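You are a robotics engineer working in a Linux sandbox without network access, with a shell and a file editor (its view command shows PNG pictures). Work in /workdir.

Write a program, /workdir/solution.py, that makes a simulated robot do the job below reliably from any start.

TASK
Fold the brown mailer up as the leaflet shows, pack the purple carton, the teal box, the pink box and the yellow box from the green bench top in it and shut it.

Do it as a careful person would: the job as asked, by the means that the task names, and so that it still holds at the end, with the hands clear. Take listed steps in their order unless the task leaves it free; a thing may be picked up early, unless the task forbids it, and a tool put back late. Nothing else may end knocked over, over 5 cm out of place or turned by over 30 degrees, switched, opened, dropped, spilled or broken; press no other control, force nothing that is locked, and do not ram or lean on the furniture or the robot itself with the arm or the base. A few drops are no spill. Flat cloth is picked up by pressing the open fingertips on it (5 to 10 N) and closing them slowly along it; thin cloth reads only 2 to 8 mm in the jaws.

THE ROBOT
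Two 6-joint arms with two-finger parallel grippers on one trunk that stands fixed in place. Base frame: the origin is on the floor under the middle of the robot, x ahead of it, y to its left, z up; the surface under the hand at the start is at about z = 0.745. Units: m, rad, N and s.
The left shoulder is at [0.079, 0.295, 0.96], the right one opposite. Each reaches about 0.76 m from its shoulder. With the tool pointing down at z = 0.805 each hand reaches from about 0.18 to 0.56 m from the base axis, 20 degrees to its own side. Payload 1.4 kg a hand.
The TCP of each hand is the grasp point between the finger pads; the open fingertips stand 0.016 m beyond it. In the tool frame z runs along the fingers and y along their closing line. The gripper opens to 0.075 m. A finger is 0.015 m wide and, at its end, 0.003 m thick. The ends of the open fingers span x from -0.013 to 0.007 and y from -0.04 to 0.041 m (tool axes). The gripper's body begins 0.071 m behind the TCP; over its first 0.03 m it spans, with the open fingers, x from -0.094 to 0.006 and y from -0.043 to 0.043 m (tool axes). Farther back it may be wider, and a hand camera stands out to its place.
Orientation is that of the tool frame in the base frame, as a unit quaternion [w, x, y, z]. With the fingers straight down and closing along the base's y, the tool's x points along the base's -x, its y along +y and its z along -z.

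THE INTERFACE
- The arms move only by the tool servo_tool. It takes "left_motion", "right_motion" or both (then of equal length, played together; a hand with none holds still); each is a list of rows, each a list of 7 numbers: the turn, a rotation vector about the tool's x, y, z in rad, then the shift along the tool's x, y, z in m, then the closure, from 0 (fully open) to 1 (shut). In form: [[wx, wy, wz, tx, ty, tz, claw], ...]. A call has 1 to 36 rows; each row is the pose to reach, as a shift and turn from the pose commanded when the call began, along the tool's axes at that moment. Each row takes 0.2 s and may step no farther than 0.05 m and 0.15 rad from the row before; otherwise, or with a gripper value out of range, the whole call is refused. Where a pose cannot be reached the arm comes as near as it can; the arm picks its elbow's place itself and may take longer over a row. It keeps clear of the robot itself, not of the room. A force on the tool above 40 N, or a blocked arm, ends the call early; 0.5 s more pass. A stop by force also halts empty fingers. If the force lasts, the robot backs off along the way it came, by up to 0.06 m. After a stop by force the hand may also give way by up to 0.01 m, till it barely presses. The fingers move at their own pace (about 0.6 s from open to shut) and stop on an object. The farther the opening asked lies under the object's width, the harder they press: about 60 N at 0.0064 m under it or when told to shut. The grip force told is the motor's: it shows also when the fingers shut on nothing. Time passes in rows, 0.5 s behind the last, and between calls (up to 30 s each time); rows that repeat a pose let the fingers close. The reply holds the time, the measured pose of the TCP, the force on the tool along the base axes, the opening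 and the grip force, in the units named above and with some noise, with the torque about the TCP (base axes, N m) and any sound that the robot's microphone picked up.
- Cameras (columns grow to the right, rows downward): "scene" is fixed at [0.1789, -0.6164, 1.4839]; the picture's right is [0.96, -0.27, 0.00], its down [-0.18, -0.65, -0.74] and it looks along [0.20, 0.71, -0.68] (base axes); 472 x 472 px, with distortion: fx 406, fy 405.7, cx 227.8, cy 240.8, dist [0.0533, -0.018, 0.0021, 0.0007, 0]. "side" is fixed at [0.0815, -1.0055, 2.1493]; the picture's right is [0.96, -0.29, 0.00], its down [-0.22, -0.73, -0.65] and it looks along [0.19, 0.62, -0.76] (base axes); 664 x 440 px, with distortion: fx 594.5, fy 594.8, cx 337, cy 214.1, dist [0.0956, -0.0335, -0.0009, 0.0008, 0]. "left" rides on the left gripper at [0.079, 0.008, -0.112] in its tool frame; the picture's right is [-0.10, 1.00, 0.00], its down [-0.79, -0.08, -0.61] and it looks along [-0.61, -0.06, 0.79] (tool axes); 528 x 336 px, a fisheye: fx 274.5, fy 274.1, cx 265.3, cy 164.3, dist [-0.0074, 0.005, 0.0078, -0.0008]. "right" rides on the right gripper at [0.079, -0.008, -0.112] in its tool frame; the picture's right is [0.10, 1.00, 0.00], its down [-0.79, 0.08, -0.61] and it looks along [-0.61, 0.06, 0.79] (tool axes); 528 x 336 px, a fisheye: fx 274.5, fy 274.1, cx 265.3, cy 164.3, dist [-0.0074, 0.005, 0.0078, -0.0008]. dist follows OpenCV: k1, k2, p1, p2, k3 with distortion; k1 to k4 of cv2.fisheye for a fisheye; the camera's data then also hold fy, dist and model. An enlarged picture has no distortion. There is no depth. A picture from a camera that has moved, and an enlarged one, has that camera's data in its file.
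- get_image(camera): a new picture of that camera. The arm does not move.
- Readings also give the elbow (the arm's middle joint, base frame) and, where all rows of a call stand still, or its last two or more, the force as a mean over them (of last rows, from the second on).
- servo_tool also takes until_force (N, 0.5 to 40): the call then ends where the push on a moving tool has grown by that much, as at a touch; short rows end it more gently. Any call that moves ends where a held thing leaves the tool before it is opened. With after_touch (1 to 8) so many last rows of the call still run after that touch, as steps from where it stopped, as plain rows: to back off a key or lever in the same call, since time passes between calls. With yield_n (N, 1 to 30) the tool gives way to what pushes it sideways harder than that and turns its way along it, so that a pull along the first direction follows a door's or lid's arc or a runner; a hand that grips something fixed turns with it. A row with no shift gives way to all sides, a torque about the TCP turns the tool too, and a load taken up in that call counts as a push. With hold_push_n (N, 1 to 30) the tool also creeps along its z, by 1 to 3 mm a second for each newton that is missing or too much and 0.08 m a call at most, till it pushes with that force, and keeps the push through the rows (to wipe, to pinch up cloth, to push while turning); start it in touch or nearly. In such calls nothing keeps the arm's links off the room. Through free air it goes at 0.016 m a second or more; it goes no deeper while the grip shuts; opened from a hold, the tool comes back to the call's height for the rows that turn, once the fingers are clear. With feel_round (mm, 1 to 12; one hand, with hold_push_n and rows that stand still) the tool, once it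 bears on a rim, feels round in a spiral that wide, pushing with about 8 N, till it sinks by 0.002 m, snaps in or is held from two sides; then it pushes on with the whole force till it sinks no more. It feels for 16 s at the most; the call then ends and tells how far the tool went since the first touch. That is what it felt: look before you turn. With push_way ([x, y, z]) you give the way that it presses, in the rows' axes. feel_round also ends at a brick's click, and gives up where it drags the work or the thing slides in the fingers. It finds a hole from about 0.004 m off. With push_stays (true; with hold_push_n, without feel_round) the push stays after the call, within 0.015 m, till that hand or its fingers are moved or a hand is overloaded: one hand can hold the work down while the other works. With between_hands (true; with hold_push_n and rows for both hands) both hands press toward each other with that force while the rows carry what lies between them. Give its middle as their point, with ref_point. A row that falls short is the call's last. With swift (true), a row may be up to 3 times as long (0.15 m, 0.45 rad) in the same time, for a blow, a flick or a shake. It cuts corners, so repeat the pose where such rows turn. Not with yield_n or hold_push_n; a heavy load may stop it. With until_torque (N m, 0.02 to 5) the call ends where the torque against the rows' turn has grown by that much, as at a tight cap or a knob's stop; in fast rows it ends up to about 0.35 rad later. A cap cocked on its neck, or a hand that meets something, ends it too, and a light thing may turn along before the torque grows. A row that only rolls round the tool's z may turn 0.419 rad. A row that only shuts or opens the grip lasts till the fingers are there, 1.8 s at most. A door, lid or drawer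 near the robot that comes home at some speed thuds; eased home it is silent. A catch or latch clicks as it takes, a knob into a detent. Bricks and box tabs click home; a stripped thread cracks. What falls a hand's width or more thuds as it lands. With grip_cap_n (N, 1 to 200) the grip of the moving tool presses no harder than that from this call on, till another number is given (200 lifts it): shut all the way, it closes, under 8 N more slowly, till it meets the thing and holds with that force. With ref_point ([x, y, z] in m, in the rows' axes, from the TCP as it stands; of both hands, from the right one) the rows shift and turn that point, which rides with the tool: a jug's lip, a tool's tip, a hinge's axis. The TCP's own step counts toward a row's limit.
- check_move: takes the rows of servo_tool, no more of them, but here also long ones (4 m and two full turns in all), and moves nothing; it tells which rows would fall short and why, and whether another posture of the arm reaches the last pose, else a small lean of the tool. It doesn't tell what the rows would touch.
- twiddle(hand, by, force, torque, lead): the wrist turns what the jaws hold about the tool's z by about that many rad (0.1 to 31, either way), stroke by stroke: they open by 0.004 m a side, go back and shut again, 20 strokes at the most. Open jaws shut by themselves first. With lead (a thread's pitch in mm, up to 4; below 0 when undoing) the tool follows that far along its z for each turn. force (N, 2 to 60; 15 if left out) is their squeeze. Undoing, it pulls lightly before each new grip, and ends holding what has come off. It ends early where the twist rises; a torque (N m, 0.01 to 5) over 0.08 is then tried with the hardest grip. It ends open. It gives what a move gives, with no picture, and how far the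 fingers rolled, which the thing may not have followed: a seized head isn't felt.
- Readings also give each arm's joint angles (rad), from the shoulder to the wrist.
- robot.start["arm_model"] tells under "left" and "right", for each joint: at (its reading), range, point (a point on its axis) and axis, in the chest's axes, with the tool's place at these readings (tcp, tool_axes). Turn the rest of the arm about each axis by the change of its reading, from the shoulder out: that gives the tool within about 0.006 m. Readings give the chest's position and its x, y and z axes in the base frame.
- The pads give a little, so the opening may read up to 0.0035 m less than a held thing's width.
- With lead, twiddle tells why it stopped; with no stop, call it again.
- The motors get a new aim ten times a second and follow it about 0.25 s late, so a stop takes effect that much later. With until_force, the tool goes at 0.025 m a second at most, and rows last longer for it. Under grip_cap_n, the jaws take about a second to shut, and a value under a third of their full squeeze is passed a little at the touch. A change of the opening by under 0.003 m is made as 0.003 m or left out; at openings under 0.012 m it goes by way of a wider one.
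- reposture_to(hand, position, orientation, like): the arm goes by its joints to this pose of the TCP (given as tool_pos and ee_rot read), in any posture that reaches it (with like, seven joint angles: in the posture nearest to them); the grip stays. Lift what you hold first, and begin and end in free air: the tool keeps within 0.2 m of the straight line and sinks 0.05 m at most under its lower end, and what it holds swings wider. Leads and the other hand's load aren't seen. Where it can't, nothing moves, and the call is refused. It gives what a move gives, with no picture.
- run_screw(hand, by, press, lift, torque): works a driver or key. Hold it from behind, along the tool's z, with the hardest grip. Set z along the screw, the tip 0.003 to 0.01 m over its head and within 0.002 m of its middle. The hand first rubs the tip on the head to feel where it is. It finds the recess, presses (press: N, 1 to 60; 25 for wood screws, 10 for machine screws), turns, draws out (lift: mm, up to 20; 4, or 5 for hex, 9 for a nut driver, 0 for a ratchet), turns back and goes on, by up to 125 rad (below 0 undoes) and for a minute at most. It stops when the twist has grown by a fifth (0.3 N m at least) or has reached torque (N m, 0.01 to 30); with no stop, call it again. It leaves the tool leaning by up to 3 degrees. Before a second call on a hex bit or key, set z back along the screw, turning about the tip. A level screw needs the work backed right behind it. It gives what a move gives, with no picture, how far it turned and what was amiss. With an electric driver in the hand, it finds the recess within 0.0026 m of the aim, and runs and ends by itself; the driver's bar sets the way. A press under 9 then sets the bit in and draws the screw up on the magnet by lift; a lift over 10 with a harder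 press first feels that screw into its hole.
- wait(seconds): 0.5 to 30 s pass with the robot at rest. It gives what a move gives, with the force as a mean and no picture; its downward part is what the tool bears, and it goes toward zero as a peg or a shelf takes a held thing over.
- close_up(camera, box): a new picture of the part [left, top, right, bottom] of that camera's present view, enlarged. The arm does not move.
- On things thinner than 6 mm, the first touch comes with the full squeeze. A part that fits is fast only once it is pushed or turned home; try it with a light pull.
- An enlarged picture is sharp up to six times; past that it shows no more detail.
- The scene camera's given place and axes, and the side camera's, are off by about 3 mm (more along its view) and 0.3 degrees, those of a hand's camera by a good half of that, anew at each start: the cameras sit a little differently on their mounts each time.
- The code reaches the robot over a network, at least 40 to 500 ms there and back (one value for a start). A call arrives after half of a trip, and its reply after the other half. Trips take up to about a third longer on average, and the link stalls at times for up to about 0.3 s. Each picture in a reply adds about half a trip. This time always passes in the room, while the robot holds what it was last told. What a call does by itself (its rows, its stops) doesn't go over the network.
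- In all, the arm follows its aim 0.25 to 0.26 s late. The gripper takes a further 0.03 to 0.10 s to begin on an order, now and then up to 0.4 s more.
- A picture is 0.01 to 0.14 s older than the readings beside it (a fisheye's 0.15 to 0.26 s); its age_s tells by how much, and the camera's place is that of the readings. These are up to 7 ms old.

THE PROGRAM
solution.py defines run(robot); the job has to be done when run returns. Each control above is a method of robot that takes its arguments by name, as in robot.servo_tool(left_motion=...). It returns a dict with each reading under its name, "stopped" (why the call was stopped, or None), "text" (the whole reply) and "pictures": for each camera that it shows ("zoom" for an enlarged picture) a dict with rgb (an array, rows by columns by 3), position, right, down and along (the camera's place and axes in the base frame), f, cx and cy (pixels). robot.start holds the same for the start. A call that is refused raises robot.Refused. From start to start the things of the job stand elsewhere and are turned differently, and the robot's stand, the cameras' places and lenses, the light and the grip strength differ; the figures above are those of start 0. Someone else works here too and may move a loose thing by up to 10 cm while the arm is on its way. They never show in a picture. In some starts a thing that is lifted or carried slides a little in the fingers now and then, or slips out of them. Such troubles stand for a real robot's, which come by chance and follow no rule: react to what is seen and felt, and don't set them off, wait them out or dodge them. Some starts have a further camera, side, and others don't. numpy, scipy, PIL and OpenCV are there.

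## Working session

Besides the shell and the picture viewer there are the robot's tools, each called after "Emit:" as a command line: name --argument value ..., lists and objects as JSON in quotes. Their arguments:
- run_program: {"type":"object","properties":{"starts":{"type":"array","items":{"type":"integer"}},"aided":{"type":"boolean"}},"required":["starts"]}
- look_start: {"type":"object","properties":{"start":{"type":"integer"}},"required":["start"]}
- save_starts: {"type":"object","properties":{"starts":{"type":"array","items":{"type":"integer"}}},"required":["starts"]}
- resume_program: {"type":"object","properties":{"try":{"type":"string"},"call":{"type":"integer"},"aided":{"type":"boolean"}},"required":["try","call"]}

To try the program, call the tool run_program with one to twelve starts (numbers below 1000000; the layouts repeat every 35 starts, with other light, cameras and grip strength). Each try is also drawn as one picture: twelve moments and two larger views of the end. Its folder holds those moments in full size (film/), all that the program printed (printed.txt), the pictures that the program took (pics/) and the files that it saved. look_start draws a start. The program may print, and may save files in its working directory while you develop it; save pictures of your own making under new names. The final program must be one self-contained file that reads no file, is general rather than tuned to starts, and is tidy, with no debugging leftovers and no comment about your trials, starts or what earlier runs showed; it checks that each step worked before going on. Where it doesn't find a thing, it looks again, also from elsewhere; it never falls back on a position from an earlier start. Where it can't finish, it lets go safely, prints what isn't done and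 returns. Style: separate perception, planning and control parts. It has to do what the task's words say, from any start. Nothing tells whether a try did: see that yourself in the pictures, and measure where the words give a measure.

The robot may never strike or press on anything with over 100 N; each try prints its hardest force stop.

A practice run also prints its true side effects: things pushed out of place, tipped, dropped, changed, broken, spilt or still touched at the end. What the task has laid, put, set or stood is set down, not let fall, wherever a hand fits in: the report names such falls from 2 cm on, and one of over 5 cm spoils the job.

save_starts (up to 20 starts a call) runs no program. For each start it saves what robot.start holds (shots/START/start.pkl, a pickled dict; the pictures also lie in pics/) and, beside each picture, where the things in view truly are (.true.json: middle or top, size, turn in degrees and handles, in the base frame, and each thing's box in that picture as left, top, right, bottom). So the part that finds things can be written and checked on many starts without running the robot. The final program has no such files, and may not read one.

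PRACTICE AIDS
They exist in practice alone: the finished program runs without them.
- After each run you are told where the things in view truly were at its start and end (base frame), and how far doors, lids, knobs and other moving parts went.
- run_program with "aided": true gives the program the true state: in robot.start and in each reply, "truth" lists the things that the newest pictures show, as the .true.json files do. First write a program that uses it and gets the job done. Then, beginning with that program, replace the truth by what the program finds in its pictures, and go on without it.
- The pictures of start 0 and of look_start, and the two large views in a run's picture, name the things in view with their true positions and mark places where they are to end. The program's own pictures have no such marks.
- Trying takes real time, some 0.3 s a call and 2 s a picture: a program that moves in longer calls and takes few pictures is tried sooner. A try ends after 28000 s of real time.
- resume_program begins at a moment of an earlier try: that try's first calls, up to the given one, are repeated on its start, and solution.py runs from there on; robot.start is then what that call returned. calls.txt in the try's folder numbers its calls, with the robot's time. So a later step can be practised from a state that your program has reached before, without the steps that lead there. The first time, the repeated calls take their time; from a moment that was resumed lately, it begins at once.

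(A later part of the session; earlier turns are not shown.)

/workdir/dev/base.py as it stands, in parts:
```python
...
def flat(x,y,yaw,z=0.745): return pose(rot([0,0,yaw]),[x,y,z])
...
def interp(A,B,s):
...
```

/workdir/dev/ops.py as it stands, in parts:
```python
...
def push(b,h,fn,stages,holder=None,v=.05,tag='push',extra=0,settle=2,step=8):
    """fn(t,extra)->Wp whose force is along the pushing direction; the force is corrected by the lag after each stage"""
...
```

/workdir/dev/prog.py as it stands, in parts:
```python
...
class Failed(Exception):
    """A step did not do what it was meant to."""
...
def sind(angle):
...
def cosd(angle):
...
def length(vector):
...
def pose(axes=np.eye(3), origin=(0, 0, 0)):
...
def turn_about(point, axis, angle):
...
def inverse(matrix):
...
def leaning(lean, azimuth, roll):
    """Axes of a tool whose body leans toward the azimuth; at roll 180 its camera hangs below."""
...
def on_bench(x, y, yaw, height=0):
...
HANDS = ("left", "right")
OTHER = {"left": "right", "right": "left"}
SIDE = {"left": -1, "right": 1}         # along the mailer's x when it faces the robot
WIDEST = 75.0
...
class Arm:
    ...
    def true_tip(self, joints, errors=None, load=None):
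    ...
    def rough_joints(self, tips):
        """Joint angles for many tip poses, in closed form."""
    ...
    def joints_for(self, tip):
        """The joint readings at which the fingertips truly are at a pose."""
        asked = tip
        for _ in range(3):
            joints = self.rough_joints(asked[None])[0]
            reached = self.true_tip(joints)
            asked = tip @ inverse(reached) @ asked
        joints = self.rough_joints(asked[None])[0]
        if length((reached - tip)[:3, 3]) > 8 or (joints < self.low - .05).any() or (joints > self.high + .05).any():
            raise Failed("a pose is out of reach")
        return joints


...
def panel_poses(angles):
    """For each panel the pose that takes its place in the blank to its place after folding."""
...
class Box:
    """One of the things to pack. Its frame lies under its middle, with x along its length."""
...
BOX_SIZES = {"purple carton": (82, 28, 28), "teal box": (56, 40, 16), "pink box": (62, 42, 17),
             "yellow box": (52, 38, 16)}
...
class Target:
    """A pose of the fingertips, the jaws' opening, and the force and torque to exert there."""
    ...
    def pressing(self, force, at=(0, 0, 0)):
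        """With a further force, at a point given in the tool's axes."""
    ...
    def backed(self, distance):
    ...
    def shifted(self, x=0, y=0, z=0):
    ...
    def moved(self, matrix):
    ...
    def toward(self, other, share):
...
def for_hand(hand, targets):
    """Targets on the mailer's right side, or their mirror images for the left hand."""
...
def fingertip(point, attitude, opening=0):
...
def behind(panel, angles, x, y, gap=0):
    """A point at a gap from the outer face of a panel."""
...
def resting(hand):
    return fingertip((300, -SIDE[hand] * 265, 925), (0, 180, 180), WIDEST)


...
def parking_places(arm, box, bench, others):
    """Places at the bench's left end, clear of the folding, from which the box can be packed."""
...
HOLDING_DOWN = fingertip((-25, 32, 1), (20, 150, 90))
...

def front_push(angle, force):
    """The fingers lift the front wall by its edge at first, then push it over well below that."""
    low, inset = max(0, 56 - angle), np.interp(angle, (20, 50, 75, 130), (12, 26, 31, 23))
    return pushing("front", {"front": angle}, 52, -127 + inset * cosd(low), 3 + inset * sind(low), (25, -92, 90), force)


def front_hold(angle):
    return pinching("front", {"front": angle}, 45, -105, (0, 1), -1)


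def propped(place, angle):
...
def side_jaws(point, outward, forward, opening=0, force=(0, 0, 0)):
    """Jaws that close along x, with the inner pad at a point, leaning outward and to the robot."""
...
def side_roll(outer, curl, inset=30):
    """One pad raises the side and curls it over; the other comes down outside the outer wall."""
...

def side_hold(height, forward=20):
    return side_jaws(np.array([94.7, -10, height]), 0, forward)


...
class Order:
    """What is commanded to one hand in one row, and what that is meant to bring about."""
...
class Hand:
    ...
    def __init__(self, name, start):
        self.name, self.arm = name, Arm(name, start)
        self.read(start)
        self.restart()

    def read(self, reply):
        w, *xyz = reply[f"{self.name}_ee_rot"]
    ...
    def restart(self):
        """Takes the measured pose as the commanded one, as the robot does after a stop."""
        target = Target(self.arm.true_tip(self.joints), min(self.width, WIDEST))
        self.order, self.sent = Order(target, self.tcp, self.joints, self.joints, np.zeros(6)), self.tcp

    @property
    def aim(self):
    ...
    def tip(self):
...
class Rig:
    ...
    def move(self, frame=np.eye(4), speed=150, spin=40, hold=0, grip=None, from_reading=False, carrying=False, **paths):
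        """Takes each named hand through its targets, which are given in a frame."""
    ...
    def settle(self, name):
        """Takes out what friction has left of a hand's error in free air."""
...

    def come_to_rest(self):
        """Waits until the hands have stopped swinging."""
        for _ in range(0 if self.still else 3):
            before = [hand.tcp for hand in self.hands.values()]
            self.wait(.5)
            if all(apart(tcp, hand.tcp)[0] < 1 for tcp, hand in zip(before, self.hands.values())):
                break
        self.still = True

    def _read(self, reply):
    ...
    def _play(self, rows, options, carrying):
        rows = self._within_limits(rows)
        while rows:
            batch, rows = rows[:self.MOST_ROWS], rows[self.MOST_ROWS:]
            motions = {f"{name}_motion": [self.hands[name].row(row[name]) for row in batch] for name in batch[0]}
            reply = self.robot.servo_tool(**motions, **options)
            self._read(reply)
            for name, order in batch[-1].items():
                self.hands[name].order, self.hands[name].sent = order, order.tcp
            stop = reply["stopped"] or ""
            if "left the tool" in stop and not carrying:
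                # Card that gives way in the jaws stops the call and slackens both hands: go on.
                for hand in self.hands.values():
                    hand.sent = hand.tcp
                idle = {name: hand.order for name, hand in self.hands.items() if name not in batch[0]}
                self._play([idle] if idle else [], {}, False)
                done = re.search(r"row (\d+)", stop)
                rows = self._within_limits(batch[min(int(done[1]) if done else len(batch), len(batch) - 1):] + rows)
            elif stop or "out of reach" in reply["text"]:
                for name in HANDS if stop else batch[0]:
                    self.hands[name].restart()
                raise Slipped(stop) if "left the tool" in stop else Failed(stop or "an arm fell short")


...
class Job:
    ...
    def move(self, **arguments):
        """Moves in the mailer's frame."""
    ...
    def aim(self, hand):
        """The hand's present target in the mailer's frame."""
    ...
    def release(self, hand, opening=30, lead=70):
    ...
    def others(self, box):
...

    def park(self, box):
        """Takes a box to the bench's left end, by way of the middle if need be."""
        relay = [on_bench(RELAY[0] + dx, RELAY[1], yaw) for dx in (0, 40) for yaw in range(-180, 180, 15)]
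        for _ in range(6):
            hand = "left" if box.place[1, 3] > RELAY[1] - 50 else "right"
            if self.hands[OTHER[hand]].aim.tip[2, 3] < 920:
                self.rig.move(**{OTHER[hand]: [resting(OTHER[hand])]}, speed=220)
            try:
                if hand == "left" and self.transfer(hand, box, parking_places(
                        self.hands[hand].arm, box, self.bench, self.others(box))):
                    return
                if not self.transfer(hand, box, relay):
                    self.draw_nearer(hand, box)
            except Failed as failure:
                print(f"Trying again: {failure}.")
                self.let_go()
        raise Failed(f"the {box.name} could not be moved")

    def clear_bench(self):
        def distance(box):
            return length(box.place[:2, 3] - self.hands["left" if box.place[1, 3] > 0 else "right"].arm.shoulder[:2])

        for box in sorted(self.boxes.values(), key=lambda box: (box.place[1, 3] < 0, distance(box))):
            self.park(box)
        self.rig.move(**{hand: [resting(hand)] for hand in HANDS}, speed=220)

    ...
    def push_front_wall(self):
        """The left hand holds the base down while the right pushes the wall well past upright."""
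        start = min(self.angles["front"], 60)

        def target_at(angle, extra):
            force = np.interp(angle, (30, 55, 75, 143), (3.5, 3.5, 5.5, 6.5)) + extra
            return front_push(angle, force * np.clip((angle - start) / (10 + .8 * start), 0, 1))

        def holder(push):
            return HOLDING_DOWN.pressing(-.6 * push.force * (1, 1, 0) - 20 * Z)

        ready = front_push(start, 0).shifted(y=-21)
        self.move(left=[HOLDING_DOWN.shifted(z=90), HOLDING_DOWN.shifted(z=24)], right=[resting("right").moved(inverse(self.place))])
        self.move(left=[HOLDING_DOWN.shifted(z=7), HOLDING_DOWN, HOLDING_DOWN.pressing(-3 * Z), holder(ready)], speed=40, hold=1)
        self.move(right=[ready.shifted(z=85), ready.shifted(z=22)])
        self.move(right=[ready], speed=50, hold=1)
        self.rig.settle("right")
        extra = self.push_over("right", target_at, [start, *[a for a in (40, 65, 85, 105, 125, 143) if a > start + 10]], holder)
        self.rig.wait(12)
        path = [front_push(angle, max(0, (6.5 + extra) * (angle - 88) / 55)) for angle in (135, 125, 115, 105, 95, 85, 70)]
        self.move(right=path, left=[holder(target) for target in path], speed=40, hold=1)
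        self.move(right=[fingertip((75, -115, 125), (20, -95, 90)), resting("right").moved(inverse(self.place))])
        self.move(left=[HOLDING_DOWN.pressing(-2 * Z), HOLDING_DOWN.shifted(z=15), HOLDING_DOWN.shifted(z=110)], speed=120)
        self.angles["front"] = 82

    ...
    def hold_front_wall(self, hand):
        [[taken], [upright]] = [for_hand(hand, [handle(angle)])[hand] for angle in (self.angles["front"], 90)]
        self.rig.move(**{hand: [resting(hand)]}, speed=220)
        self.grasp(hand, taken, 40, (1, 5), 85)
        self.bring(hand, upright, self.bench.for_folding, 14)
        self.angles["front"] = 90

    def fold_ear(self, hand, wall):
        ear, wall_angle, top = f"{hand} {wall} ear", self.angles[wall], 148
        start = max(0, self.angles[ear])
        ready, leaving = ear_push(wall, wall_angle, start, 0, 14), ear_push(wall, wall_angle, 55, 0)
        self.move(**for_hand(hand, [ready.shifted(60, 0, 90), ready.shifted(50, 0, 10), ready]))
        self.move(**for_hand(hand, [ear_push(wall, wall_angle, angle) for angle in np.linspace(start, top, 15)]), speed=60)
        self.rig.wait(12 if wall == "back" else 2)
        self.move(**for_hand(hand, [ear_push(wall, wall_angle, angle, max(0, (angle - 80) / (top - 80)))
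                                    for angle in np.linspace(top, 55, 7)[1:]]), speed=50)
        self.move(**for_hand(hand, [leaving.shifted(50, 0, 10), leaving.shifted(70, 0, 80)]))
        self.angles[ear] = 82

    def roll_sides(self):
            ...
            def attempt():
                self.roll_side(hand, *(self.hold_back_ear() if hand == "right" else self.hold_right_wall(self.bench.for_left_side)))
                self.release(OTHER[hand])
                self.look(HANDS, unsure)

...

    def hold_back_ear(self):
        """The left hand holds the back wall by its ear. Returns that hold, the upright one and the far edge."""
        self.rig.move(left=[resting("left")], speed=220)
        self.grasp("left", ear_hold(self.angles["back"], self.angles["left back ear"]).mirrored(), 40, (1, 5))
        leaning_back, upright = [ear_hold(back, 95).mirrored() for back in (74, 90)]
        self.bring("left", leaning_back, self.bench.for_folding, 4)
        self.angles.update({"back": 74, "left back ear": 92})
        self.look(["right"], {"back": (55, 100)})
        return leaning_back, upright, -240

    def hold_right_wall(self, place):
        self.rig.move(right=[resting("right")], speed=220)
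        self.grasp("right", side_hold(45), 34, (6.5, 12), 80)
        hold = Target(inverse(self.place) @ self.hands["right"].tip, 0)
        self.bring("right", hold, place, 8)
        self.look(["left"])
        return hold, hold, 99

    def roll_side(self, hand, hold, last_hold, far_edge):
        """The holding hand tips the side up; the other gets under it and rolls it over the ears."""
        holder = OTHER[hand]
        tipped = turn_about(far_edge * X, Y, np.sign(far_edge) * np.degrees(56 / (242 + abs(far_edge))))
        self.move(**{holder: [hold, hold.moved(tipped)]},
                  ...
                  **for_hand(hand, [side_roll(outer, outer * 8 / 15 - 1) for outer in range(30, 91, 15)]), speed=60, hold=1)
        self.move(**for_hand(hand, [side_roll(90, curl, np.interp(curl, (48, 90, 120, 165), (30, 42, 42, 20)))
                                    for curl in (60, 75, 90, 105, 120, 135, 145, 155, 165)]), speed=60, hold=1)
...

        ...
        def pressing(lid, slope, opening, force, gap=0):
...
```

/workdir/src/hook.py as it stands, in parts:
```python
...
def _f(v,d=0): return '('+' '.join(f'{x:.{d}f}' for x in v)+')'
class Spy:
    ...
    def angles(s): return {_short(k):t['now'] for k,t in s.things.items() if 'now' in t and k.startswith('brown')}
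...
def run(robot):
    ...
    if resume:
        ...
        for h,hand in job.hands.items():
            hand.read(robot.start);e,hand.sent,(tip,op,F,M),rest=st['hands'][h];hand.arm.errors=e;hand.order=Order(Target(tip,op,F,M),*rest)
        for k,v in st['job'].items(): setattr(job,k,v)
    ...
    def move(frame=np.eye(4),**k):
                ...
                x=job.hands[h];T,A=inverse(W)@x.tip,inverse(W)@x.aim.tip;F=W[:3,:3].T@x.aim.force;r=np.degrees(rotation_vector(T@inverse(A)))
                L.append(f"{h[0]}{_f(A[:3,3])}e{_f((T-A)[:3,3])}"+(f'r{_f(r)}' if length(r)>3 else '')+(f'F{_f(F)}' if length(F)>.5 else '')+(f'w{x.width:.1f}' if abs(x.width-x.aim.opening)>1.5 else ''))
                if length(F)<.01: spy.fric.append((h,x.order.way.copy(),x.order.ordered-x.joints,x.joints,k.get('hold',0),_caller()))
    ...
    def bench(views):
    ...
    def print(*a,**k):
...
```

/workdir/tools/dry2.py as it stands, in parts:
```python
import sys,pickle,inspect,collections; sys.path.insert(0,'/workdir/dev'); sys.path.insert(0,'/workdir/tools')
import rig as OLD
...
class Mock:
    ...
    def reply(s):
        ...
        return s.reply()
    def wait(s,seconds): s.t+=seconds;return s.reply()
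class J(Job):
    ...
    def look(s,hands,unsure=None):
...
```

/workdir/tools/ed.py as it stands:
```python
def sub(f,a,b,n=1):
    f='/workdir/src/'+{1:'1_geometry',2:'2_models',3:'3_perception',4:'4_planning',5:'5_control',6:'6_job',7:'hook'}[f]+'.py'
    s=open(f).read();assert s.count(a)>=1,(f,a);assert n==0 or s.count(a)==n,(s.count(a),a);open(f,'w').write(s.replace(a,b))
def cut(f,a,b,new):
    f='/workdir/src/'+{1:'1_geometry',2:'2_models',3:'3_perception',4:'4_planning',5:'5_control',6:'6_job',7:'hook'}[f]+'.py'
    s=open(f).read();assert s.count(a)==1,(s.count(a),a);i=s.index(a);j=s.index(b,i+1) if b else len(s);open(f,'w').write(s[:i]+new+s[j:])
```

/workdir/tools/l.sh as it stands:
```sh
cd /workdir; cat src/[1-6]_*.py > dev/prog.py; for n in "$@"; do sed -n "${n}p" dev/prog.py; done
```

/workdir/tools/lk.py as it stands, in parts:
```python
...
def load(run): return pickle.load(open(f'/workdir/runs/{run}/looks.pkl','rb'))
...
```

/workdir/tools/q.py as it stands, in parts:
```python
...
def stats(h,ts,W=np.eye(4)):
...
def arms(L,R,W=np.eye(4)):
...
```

```bash
cd /workdir; cat > /tmp/e1.py <<'EOF'
import sys; sys.path.insert(0,'/workdir/tools')
from ed import *
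# anchoring after stops
sub(5,'''        self.read(start)
        self.restart()
''','''        self.read(start)
        self.restart()
        self.adrift = True
''')
sub(5,'''    def come_to_rest(self):
        """Waits until the hands have stopped swinging."""
''','''    def _anchor(self, hand):
        """Rows are steps from the commanded pose, which a stop blurs: commands that pose outright."""
        *xyz, w = Rotation.from_matrix(hand.sent[:3, :3]).as_quat().tolist()
        self._read(self.robot.reposture_to(hand=hand.name, position=(hand.sent[:3, 3] / 1000).tolist(),
                                           orientation=[w, *xyz], like=np.insert(hand.joints, 2, 0).tolist()))
        hand.adrift = self.still = False

    def come_to_rest(self):
        """Waits until the hands have stopped swinging."""
        for hand in self.hands.values():
            if hand.adrift and hand.aim.tip[2, 3] > 900:
                self._anchor(hand)
''')
sub(5,'''                    hand.sent = hand.tcp
''','''                    hand.sent, hand.adrift = hand.tcp, True
''')
sub(5,'''        self.order, self.sent = Order(target, self.tcp, self.joints, self.joints, np.zeros(6)), self.tcp
''','''        self.order = Order(target, self.tcp, self.joints, self.joints, np.zeros(6))
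        self.sent, self.adrift = self.tcp, True
''')
sub(5,'''        self.restart()
        self.adrift = True
''','''        self.restart()
''')
# lenient limits
sub(2,'''        joints = self.rough_joints(asked[None])[0]
        if length((reached - tip)[:3, 3]) > 8 or (joints < self.low - .05).any() or (joints > self.high + .05).any():
            raise Failed("a pose is out of reach")''','''        joints = np.clip(self.rough_joints(asked[None])[0], self.low, self.high)
        if length((self.true_tip(joints) - tip)[:3, 3]) > 30:
            raise Failed("a pose is out of reach")''')
sub(4,'fingertip((300, -SIDE[hand] * 265, 925), (0, 180, 180), WIDEST)','fingertip((300, -20 - SIDE[hand] * 340, 930), (0, 180, 180), WIDEST)')
# front push with the pad
cut(4,'def front_push','def front_hold','''def front_push(angle, force):
    """One pad of the open jaws lifts the front wall by its edge, then pushes it over well below that."""
    low, inset = max(0, 60 - angle), np.interp(angle, (40, 75, 130), (15, 31, 23))
    pad = behind("front", {"front": angle}, 52, -127 + inset * cosd(low), inset * sind(low) + min(2, angle / 30))
    axes, panel = leaning(30, -90, 90), panel_poses({"front": angle})["front"]
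    target = Target(pose(axes, np.maximum(pad, (-np.inf, -np.inf, 4)) + 22 * axes[:, 1]), 44)
    return target.pressing(force * (panel[:3, 2] + low / 60 * panel[:3, 1]), (0, -22, 0))


''')
sub(6,'-.6 * push.force * (1, 1, 0) - 20 * Z)','-.7 * push.force * (1, 1, 0) - 14 * Z)')
sub(6,'''        ready = front_push(start, 0).shifted(y=-21)
''','''        ready = front_push(start, 0).shifted(y=-16)
''')
sub(6,'''        self.move(right=[ready.shifted(z=85), ready.shifted(z=22)])
        self.move(right=[ready], speed=50, hold=1)
        self.rig.settle("right")
''','''        self.move(right=[ready.shifted(z=85), ready.shifted(z=22)])
        self.move(right=[ready], speed=50, hold=1)
        self.move(right=[front_push(start, 0).shifted(y=-3)], speed=50)
''')
sub(6,'''        self.move(right=[fingertip((75, -115, 125), (20, -95, 90)), resting("right").moved(inverse(self.place))])''',
'''        self.move(right=[path[-1].backed(70), resting("right").moved(inverse(self.place))])''')
sub(6,'for angle in (135, 125, 115, 105, 95, 85, 70)]','for angle in (135, 125, 115, 105, 95, 85, 75)]')
# ears
sub(6,'''[ready.shifted(60, 0, 90), ready.shifted(50, 0, 10), ready]))
''','''[ready.shifted(70, -15, 55), ready.shifted(50, 0, 10), ready]), hold=1)
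''')
sub(6,'leaving.shifted(70, 0, 80)]','leaving.shifted(70, -15, 55)]')
sub(6,'''        self.angles["front"] = 90

''','''        self.angles["front"] = 90
        return upright

''')
# sides
sub(6,'''                self.roll_side(hand, *(self.hold_back_ear() if hand == "right" else self.hold_right_wall(self.bench.for_left_side)))
''','''                if hand == "left":
                    hold = last_hold = self.hold_right_wall(self.bench.for_left_side)
                else:
                    if self.angles["right outer"] < 15:
                        self.crease_right_side()
                    hold, last_hold = self.hold_back_ear()
                self.roll_side(hand, hold, last_hold)
''')
sub(6,'''    def hold_back_ear(self):
        """The left hand holds the back wall by its ear. Returns that hold, the upright one and the far edge."""''','''    def crease_right_side(self):
        """Bends the right side up, so that a finger gets under it while the mailer lies flat."""
        hold = self.hold_front_wall("left")
        self.look(["right"], {"back": (40, 100)})
        self.get_under("right", hold)
        self.move(right=[side_raise(outer) for outer in (30, 45, 60, 70, 70, 55, 40, 20)], speed=80)
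        self.move(right=[side_approach(275, 30), side_approach(275, 90)])
        self.release("left")
        self.angles.update({"right outer": 33, "right top": 12, "right inner": 12})
        self.look(HANDS, {"right outer": (-3, 60), "back": (40, 100)})
        if self.angles["right outer"] < 15:
            raise Failed("the right side has not come up")

    def hold_back_ear(self):
        """The left hand holds the back wall by its ear. Returns that hold and the one that pulls it upright."""''')
sub(6,'return leaning_back, upright, -240','return leaning_back, upright')
sub(6,'return hold, hold, 99','return hold')
cut(6,'    def roll_side(self','        self.move(**for_hand(hand, [side_roll(90, curl','''    def get_under(self, hand, hold):
        """Puts the fingers under a side; if that lies flat, the holding hand tips the mailer for it."""
        far_edge = -240 if hand == "right" else 99
        tilt = np.sign(far_edge) * np.degrees(56 / (242 + abs(far_edge))) * (self.angles[f"{hand} outer"] < 15)
        self.move(**{OTHER[hand]: [hold, hold.moved(turn_about(far_edge * X, Y, tilt))]},
                  **for_hand(hand, [side_approach(275, 90), side_approach(275, 14)]))
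        self.move(**for_hand(hand, [side_approach(215, 14)]), speed=80, hold=1)
        self.move(**{OTHER[hand]: [hold, hold.pressing(-9 * Z)]}, **for_hand(hand, [side_raise(18)]), speed=50, hold=1)

    def roll_side(self, hand, hold, last_hold):
        """Raises a side, rolls it over the ears and presses its tabs home."""
        self.get_under(hand, hold)
        self.move(**{OTHER[hand]: [hold.toward(last_hold, share).pressing(-9 * Z) for share in (0, 0, .5, 1)]},
                  **for_hand(hand, [side_raise(outer) for outer in range(30, 91, 15)]), speed=60, hold=1)
''')
sub(4,'''def side_hold(''','''def side_approach(x, height):
    return side_jaws(np.array([x, -10, height]), 60, 0)


def side_raise(outer):
    return side_roll(outer, outer * 8 / 15 - 1)


def side_hold(''')
# a place is kept for the carton
sub(6,'''    def park(self, box):
        """Takes a box to the bench's left end, by way of the middle if need be."""''','''    def park(self, box, reserved=()):
        """Takes a box to the bench's left end, by way of the middle if need be."""''')
sub(6,'self.hands[hand].arm, box, self.bench, self.others(box))):','self.hands[hand].arm, box, self.bench, [*self.others(box), *reserved])):')
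sub(6,'''        for box in sorted(self.boxes.values(), key=lambda box: (box.place[1, 3] < 0, distance(box))):
            self.park(box)
''','''        # The carton is packed with the hand more upright than the rest, so the nearest place is kept for it.
        carton = Box("purple carton", BOX_SIZES["purple carton"])
        places = parking_places(self.hands["left"].arm, carton, self.bench, [])
        carton.place, reserved = places[0] if places else None, [carton] * bool(places)
        for box in sorted(self.boxes.values(), key=lambda box: (box.place[1, 3] < 0, distance(box))):
            reserved = [] if box.name == carton.name else reserved
            self.park(box, reserved)
''')
sub(7,'''+(f'w{x.width:.1f}' if abs(x.width-x.aim.opening)>1.5 else ''))''','''+(f'w{x.width:.1f}' if abs(x.width-x.aim.opening)>1.5 else '')+('R'+_f(spy.last[h+'_wrist_force']) if length(np.array(spy.last[h+'_wrist_force']))>22 else ''))''')
sub(7,'''hand.arm.errors=e;''','''hand.arm.errors=e;hand.adrift=False;''')
EOF
python3 /tmp/e1.py; sh tools/l.sh; python3 - <<'EOF'
s=open('/workdir/tools/dry2.py').read()
s=s.replace("    def wait(s,seconds)","    def reposture_to(s,**k): return s.reply()\n    def wait(s,seconds)")
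open('/workdir/tools/dry2.py','w').write(s)
import sys; sys.path.insert(0,'/workdir/tools')
from q import *
print(leaning(30,-90,90).round(2), front_push(12,3).force, front_push(12,3).tip[:3,3],front_push(40,3).tip[:3,3])
for x,y,yaw in((365,7,-48),(390,40,-36),(365,7,-36),(390,45,-48)):
    W=on_bench(x,y,yaw);R=[front_push(12,0).shifted(y=-16,z=z) for z in(85,22,0)]+[front_push(a,0) for a in range(12,144,10)]+[front_push(75,0).backed(70)]
    print(stats('right',R,W),arms([HOLDING_DOWN],R,W))
import pickle
first,st=pickle.load(open('/workdir/runs/071_start1/states.pkl','rb'));print([(k,v['step'][:10]) for k,v in st.items()])
EOF
python3 -u tools/dry2.py 24 21 2>&1 | cut -c1-150
```

```text
[[ 1.    0.   -0.  ]
 [ 0.   -0.87  0.5 ]
 [ 0.   -0.5  -0.87]] [0.     2.9713 2.4355] [  52.     -137.4408   -7.    ] [  52.     -124.4005   19.0253]
m 0.18@2 body -14 low 43 54
m 0.20@0 body 38 low 43 54
m 0.15@0 body 14 low 43 54
m 0.37@2 body 8 low 43 54
[(0, 'find the m'), (67, 'look'), (72, 'clear the '), (146, 'raise the '), (152, 'look'), (162, 'look'), (172, 'look'), (188, 'look'), (203, 'look'), (223, 'look'), (243, 'look'), (265, 'look'), (286, 'raise the '), (308, 'fold the e'), (319, 'look'), (337, 'look'), (348, 'look'), (361, 'look'), (372, 'look'), (385, 'look'), (396, 'look'), (409, 'failed')]
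24 [54, 112, 110, 60, 132, 126, 123, 112] 264 [280. 770. 680.] piLyeLpuRpuLteRteL [330 440  15] [580 440  15] [ 420  440 -165] [ 500  440 -165] puLpiL
21 [53, 114, 111, 60, 132, 126, 141, 112] 271 [140. 630. 500.] piLyeLpuRpuLteRteL [320 370  15] [570 370  15] [ 410  370 -165] [ 490  370 -165] puLpiL
('near left j5', 'turn_back_wall:1711/attempt:1698') 1 [(0.18, 24)]
('near left j5', 'shut:1395/turn_back_wall:1712') 1 [(0.18, 24)]
('near right j4', 'release:1402/turn_back_wall:1718') 2 [(0.09, 24), (0.19, 21)]
('near left j5', 'turn_back_wall:1719/attempt:1698') 1 [(0.19, 24)]
('low left', 'turn_back_wall:1719/attempt:1698') 2 [(-14.45, 21), (-10.59, 24)]
('low left', 'turn_back_wall:1722/attempt:1698') 2 [(-8.77, 21), (-5.47, 24)]
('near right j4', 'close_lid:1977/attempt:1912') 2 [(0.17, 21), (0.17, 24)]
('near right j4', 'attempt:1913/shut_lid:1915') 2 [(0.18, 21), (0.18, 24)]
('body right', 'pick:1540/transfer:1567') 1 [(-1.85, 21)]
('body right', 'push_front_wall:1683/attempt:1645') 1 [(-12.52, 21)]
('body right', 'push_front_wall:1684/attempt:1645') 1 [(-13.04, 21)]
('near right j3', 'push_front_wall:1684/attempt:1645') 1 [(0.2, 21)]
('body right', 'push_front_wall:1685/attempt:1645') 1 [(-3.4, 21)]
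('near right j6', 'turn_back_wall:1709/attempt:1698') 1 [(0.1, 21)]
('near right j6', 'release:1402/turn_back_wall:1718') 1 [(0.07, 21)]
```

```bash
cd /workdir; wc -l src/*; cat src/1_geometry.py src/2_models.py
```

```text
   135 src/1_geometry.py
   253 src/2_models.py
   302 src/3_perception.py
   391 src/4_planning.py
   222 src/5_control.py
   691 src/6_job.py
   147 src/hook.py
  2141 total
"""Folds the flat mailer, packs the four small boxes into it and shuts it.

Lengths are in mm, forces in N and angles in degrees, but joints are in rad. A pose is a 4 x 4
matrix. The mailer's frame lies under the middle of its base: x runs to its right, y to its lid.

Parts: geometry, models, perception, planning, control, and the job that joins them.
"""
import itertools
import re

import cv2
import numpy as np
from scipy.optimize import least_squares
from scipy.spatial.transform import Rotation


class Failed(Exception):
    """A step did not do what it was meant to."""


# ======================================================================================
# Geometry
# ======================================================================================

BENCH_HEIGHT = 745.0
X, Y, Z = np.eye(3)


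def sind(angle):
    return np.sin(np.radians(angle))


def cosd(angle):
    return np.cos(np.radians(angle))


def wrapped(angle, period=360):
    return (angle + period / 2) % period - period / 2


def length(vector):
    return np.linalg.norm(vector, axis=-1)


def unit(vector):
    return np.asarray(vector, float) / (length(vector)[..., None] + 1e-12)


def lookup(value, rows):
    """Interpolates the further columns of a table at a value of its first."""
    columns = np.array(rows, float).T
    return [np.interp(value, columns[0], column) for column in columns[1:]]


def rotation(vector):
    return cv2.Rodrigues(np.array(vector, float))[0]


def rotation_vector(matrix):
    return Rotation.from_matrix(matrix[:3, :3]).as_rotvec()


def pose(axes=np.eye(3), origin=(0, 0, 0)):
    matrix = np.eye(4)
    matrix[:3, :3], matrix[:3, 3] = axes, origin
    return matrix


def shift(x=0, y=0, z=0):
    return pose(origin=(x, y, z))


def turn_about(point, axis, angle):
    axes = rotation(unit(axis) * np.radians(angle))
    return pose(axes, point - axes @ point)


def inverse(matrix):
    return pose(matrix[:3, :3].T, -matrix[:3, :3].T @ matrix[:3, 3])


def carried(matrix, points):
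    return np.asarray(points, float) @ matrix[:3, :3].T + matrix[:3, 3]


def between(first, second, share):
    axes = first[:3, :3] @ rotation(share * rotation_vector(inverse(first) @ second))
    return pose(axes, first[:3, 3] * (1 - share) + second[:3, 3] * share)


def apart(first, second):
    """The distance and the angle between two poses."""
    step = inverse(first) @ second
    return length(step[:3, 3]), np.degrees(length(rotation_vector(step)))


def axes_along(z, x):
    """Axes with the given z, and their x as near to the given x as it can be."""
    z = unit(z)
    x = unit(x - z * (z @ x))
    return np.column_stack([x, np.cross(z, x), z])


def leaning(lean, azimuth, roll):
    """Axes of a tool whose body leans toward the azimuth; at roll 180 its camera hangs below."""
    toward = X * cosd(azimuth) + Y * sind(azimuth)
    upright = axes_along(-toward * sind(lean) - Z * cosd(lean), Z * sind(lean) - toward * cosd(lean))
    return upright @ rotation(Z * np.radians(roll))


def on_bench(x, y, yaw, height=0):
    return pose(rotation(Z * np.radians(yaw)), (x, y, BENCH_HEIGHT + height))


def bench_place(matrix):
    """x, y and yaw of a pose."""
    return matrix[0, 3], matrix[1, 3], np.degrees(np.arctan2(matrix[1, 0], matrix[0, 0]))


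def along_outline(corners, spacing):
    """Points along a closed outline, its corners among them."""
    corners = np.array(corners, float)
    return np.vstack([np.linspace(a, b, int(length(b - a) // spacing) + 1, endpoint=False)
                      for a, b in zip(corners, np.roll(corners, -1, axis=0))])


def depth_in(outline, point):
    """How far a point lies inside an outline; negative outside."""
    return cv2.pointPolygonTest(np.float32(outline), (float(point[0]), float(point[1])), True)


def in_space(points):
    return np.column_stack([points, np.zeros(len(points))])


# ======================================================================================
# Models: the arms, the mailer and the boxes
# ======================================================================================

HANDS = ("left", "right")
OTHER = {"left": "right", "right": "left"}
SIDE = {"left": -1, "right": 1}         # along the mailer's x when it faces the robot
WIDEST = 75.0
TIP = shift(-1, 0, 16)                  # from the TCP to the middle of the fingertips
CAMERA_IN_TIP = np.array([80.0, 0, -128])
JOINTS = [0, 1, 3, 4, 5, 6]             # the readings that belong to real joints


class Arm:
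    """The kinematics of one arm, with the errors of its readings."""

    # Joint offsets, sag of three joints, shift and turn of the foot and of the camera's mount, and play.
    ERROR_SIZES = np.array([.02, .03, .03, .08, .03, .04, .05, .08, .1,
                            15, 15, 6, .005, .005, .04, 2, 2, 3, .003, .003, .003, .004, .002, .006])
    GIVE = 0.078                                                    # unread bending, as a share of the lag
    PLAY_LAG = np.array([4, 12, 10, 12, 12, 12]) / 1000             # the lag that takes up the play
    CENTRE = np.array([350.0, 0, 780])

    def __init__(self, hand, start):
        model, chest = start["arm_model"][hand], np.array(start["chest position"])
        self.side = SIDE[hand]
        self.points = (np.array(model["point"])[JOINTS] + chest) * 1000
        self.axes = unit(np.array(model["axis"])[JOINTS])
        self.home = np.array(model["at"])[JOINTS]
        self.low, self.high = np.array(model["range"])[JOINTS].T
        self.low[2] = max(self.low[2], .4)      # the elbow is never stretched out straight
        tool_axes = Rotation.from_matrix(np.array(model["tool_axes"]).T).as_matrix()
        self.home_tip = pose(tool_axes, (model["tcp"] + chest) * 1000) @ TIP
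        self.shoulder = np.append(self.points[0, :2], self.points[1, 2])
        self.errors = np.zeros(len(self.ERROR_SIZES))

    def chain(self, joints):
        """The tip's pose as it is read, and a point on each joint's axis and that axis."""
        moved, points, axes = np.eye(4), [], []
        for point, axis, angle in zip(self.points, self.axes, joints - self.home):
            points.append(carried(moved, point))
            axes.append(moved[:3, :3] @ axis)
            turn = rotation(axis * angle)
            moved = moved @ pose(turn, point - turn @ point)
        return moved @ self.home_tip, np.array(points), np.array(axes)

    def torques(self, joints, force, torque):
        """The joint torques (N mm) that exert a force and a torque at the tip."""
        tip, points, axes = self.chain(joints)
        return np.cross(axes, tip[:3, 3] - points) @ force + axes @ torque

    def sag_load(self, joints):
        """The weight's torque (N m) on the three joints that sag, less its usual value."""
        tip, points, axes = self.chain(joints)
        centres = [points[1:3].mean(0), points[2:4].mean(0), points[4], carried(tip, (-43, 0, -116))]
        torque = np.zeros(6)
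        for centre, mass, bearers in zip(centres, (1.4, 1.0, 0.7, 0.9), (2, 3, 4, 6)):
            lever = (centre - points[:bearers]) / 1000
            torque[:bearers] -= 9.81 * mass * (axes[:bearers, 0] * lever[:, 1] - axes[:bearers, 1] * lever[:, 0])
        return torque[1:4] - (8, 5, 0.8)

    def foot(self, errors):
        axes = rotation(errors[12:15])
        return pose(axes, errors[9:12] + self.CENTRE - axes @ self.CENTRE)

    @staticmethod
    def mount(errors):
        return pose(rotation(errors[18:21]), errors[15:18])

    def unread(self, lag, errors=None):
        """How far the links trail their readings, when these trail their orders by a lag."""
        errors = self.errors if errors is None else errors
        return self.GIVE * lag + errors[[21, 22, 22, 23, 23, 23]] * np.clip(lag / self.PLAY_LAG, -1, 1)

    def true_tip(self, joints, errors=None, load=None):
        errors = self.errors if errors is None else errors
        load = self.sag_load(joints) if load is None else load
        bent = joints + errors[:6] + np.r_[0, errors[6:9] * load / 100, 0, 0]
        return self.foot(errors) @ self.chain(bent)[0]

    def calibrate(self, sightings):
        """Fits the errors to sightings: joint readings, their lag, and the tip's pose as its camera saw it."""
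        loads = [self.sag_load(joints) for joints, _, _ in sightings]

        def misses(errors):
            rows = []
            for (joints, lag, seen), load in zip(sightings, loads):
                miss = inverse(seen) @ self.true_tip(joints - self.unread(lag, errors), errors, load) @ self.mount(errors)
                rows.append(np.r_[miss[:3, 3], 200 * cv2.Rodrigues(miss[:3, :3])[0].ravel()])
            return np.array(rows)

        self.errors = least_squares(lambda errors: np.r_[misses(errors).ravel() * 2, errors / self.ERROR_SIZES],
                                    self.errors, x_scale=self.ERROR_SIZES, method="lm", xtol=1e-3).x
        return length(misses(self.errors))

    def rough_joints(self, tips):
        """Joint angles for many tip poses, in closed form."""
        axes, along = tips[:, :3, :3], tips[:, :3, 2]
        wrist = tips[:, :3, 3] + axes @ (-43, 0, -182.3) - self.shoulder
        swing = np.arctan2(wrist[:, 1], wrist[:, 0])
        outward = np.column_stack([np.cos(swing), np.sin(swing), 0 * swing])
        sideways = np.arcsin(np.clip((along * np.cross(Z, outward)).sum(1), -1, 1))
        pitch = np.arctan2(-along[:, 2], (along * outward).sum(1))
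        pitch = np.where(pitch < -1.6, pitch + 2 * np.pi, pitch)
        out, up = length(wrist[:, :2]) - 20 - 74 * np.cos(pitch), wrist[:, 2] + 74 * np.sin(pitch)
        upper, lower, crank = 264.0, np.hypot(245, 60), np.arctan2(60, 245)
        bend = np.arccos(np.clip((out ** 2 + up ** 2 - upper ** 2 - lower ** 2) / (2 * upper * lower), -1, 1))
        lift = np.arctan2(out, up) - np.arctan2(lower * np.sin(bend), upper + lower * np.cos(bend))
        unrolled = -np.sin(pitch)[:, None] * outward - np.cos(pitch)[:, None] * Z
        roll = np.arctan2((axes[:, :, 0] * np.cross(along, unrolled)).sum(1), (axes[:, :, 0] * unrolled).sum(1))
        return np.column_stack([self.side * swing, lift, bend + crank, pitch - lift - bend - crank + np.pi / 2,
                                np.pi / 2 - self.side * sideways, self.side * roll])

    def margins(self, tips):
        """For many tip poses, how far the joints keep from their limits."""
        joints = self.rough_joints(inverse(self.foot(self.errors)) @ np.array(tips)) - self.errors[:6]
        return np.minimum(joints - self.low, self.high - joints).min(1)

    def halfway(self, first, second):
        """A pose between two others, with the wrist turned the way that its joints allow."""
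        joints = self.rough_joints(np.array([first, second])).mean(0)
        return pose(self.chain(joints)[0][:3, :3], between(first, second, .5)[:3, 3])

    def joints_for(self, tip):
        """The joint readings at which the fingertips truly are at a pose."""
        asked = tip
        for _ in range(3):
            joints = self.rough_joints(asked[None])[0]
            reached = self.true_tip(joints)
            asked = tip @ inverse(reached) @ asked
        joints = np.clip(self.rough_joints(asked[None])[0], self.low, self.high)
        if length((self.true_tip(joints) - tip)[:3, 3]) > 30:
            raise Failed("a pose is out of reach")
        return joints


CARD = 2.8


def mailer_panels():
    """Each panel's parent, its outline in the flat blank, and a point and the axis of its hinge."""
    ear = [(95, 62.4), (146, 62.4), (150, 66.4), (150, 109.3), (125.3, 123.2), (95, 125.6)]
    panels = {
        "base": (None, [(-98.2, -59), (98.2, -59), (98.2, 59), (-98.2, 59)], None, None),
        "front": ("base", [(-95, -127), (-11, -127), (-9.5, -121.5), (-5.5, -117.5), (0, -116), (5.5, -117.5),
                           (9.5, -121.5), (11, -127), (95, -127), (95, -59), (-95, -59)], -59 * Y, -X),
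        "back": ("base", [(-95, 59), (95, 59), (95, 127), (-95, 127)], 59 * Y, X),
        "lid": ("back", [(-87.4, 127), (87.4, 127), (87.4, 242), (-87.4, 242)], 127 * Y, X),
        "tuck": ("lid", [(-82.6, 242), (82.6, 242), (82.6, 283), (81, 291), (76.5, 298), (70, 302.3), (62, 304),
                         (-62, 304), (-70, 302.3), (-76.5, 298), (-81, 291), (-82.6, 283)], 242 * Y, X),
    }
    on_the_right = {
        "front ear": ("front", 95, [(x, -y) for x, y in ear[::-1]]),
        "back ear": ("back", 95, ear),
        "outer": ("base", 98.2, [(98.2, -59), (104, -60.4), (166.2, -60.4), (166.2, 60.4), (104, 60.4), (98.2, 59)]),
        "top": ("outer", 166.2, [(166.2, -56.3), (173.2, -56.1), (173.2, 56.1), (166.2, 56.3)]),
        "inner": ("top", 173.2, [(173.2, -56.1), (239.5, -53.4), (239.5, -43), (242.4, -41), (242.4, -21.5),
                                 (239.5, -19.5), (239.5, 19.5), (242.4, 21.5), (242.4, 41), (239.5, 43),
                                 (239.5, 53.4), (173.2, 56.1)]),
        "wing": ("lid", 87.4, [(87.4, 130), (96, 131), (107, 135.5), (117, 142.5), (127, 152), (137, 164),
                               (146.2, 178.5), (146.2, 215), (87.4, 235.5)]),
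    }
    for (name, (parent, hinge, outline)), (hand, side) in itertools.product(on_the_right.items(), SIDE.items()):
        parent = f"{hand} {parent}" if parent in on_the_right else parent
        panels[f"{hand} {name}"] = (parent, [(side * x, y) for x, y in outline[::side]], side * hinge * X, -side * Y)
    return panels


PANELS = mailer_panels()
WALLS_UP = {"front": 90, "back": 90}


def panel_poses(angles):
    """For each panel the pose that takes its place in the blank to its place after folding."""
    poses = {"base": shift(z=CARD / 2)}
    for name, (parent, _, point, axis) in PANELS.items():
        if parent:
            angle = angles.get(name, 0)
            poses[name] = poses[parent] @ turn_about(point, axis, angle) if angle else poses[parent]
    return poses


def folded(points, angles):
    """Joins points that are given per panel, in the blank, after folding."""
    poses = panel_poses(angles)
    return np.vstack([carried(poses[name], part) for name, part in points.items()])


def blank_border():
    """Points on the flat blank's border and the outward normals there."""
    points, normals = [], []
    for name, (_, outline, _, _) in PANELS.items():
        corners = along_outline(outline, 6)
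        for a, b in zip(corners, np.roll(corners, -1, axis=0)):
            middle, normal = (a + b) / 2, unit([b[1] - a[1], a[0] - b[0]])
            if length(b - a) > 3 and all(depth_in(other[1], middle + 0.7 * normal) < 0 for other in PANELS.values()):
                points.append(middle)
                normals.append(normal)
    return in_space(points), in_space(normals)


def inner_points(spacing, margin):
    """A grid of points on each panel that is wide enough for one."""
    grid = list(itertools.product(np.arange(-225, 226, spacing), np.arange(-110, 300, spacing)))
    points = {name: [point for point in grid if depth_in(panel[1], point) >= margin] for name, panel in PANELS.items()}
    return {name: in_space(part) for name, part in points.items() if part}


BORDER, BORDER_NORMALS = blank_border()
OUTLINES = {name: in_space(along_outline(panel[1], 60)) for name, panel in PANELS.items()}
SURFACE = inner_points(25, 4)
BLANK_MIDDLE = 55 * Y

# The edges that are cut across the flutes show as dark lines, even in front of other card.
FLUTED_EDGES = {"front": in_space([(x, -127) for x in range(-90, 91, 5) if abs(x) > 12])}
for _hand, (_wall, _way) in itertools.product(HANDS, (("front", -1), ("back", 1))):
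    _xs = np.arange(100, 150, 3)
    _ys = np.interp(_xs, (95, 125.3, 150), (125.6, 123.2, 109.3))
    FLUTED_EDGES[f"{_hand} {_wall} ear"] = in_space(np.column_stack([SIDE[_hand] * _xs, _way * _ys]))


class Box:
    """One of the things to pack. Its frame lies under its middle, with x along its length."""

    def __init__(self, name, size):
        self.name, self.size = name, np.array(size, float)
        self.colour = name.split()[0]
        self.radius = length(self.size[:2]) / 2
        self.corners = np.array(list(itertools.product((-.5, .5), (-.5, .5), (0, 1)))) * self.size
        self.place = None
        self.packed = False


class Bench:
    """The room on the bench. A window sill stands out over its left end."""

    SILL_DEPTH, SILL_UNDERSIDE = 62, 855

    def __init__(self, front, back, left):
        self.front, self.back, self.left = front, back, left
        aside = float(np.clip(left - 570, -100, 0))
        self.parking_row = 440 + aside
        # Where the mailer lies for each job. At first it is turned, so that its lid keeps clear of the leaflet.
        self.for_front = on_bench(np.clip(back - 265, 372, 385), 40 + aside / 3, -42)
        self.for_back = on_bench(np.clip(back - 265, 372, 385), 40 + aside, -42)
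        self.for_folding = on_bench(387, 0, -90)
        self.for_left_side = on_bench(387, aside, -90)


BOX_SIZES = {"purple carton": (82, 28, 28), "teal box": (56, 40, 16), "pink box": (62, 42, 17),
             "yellow box": (52, 38, 16)}
```

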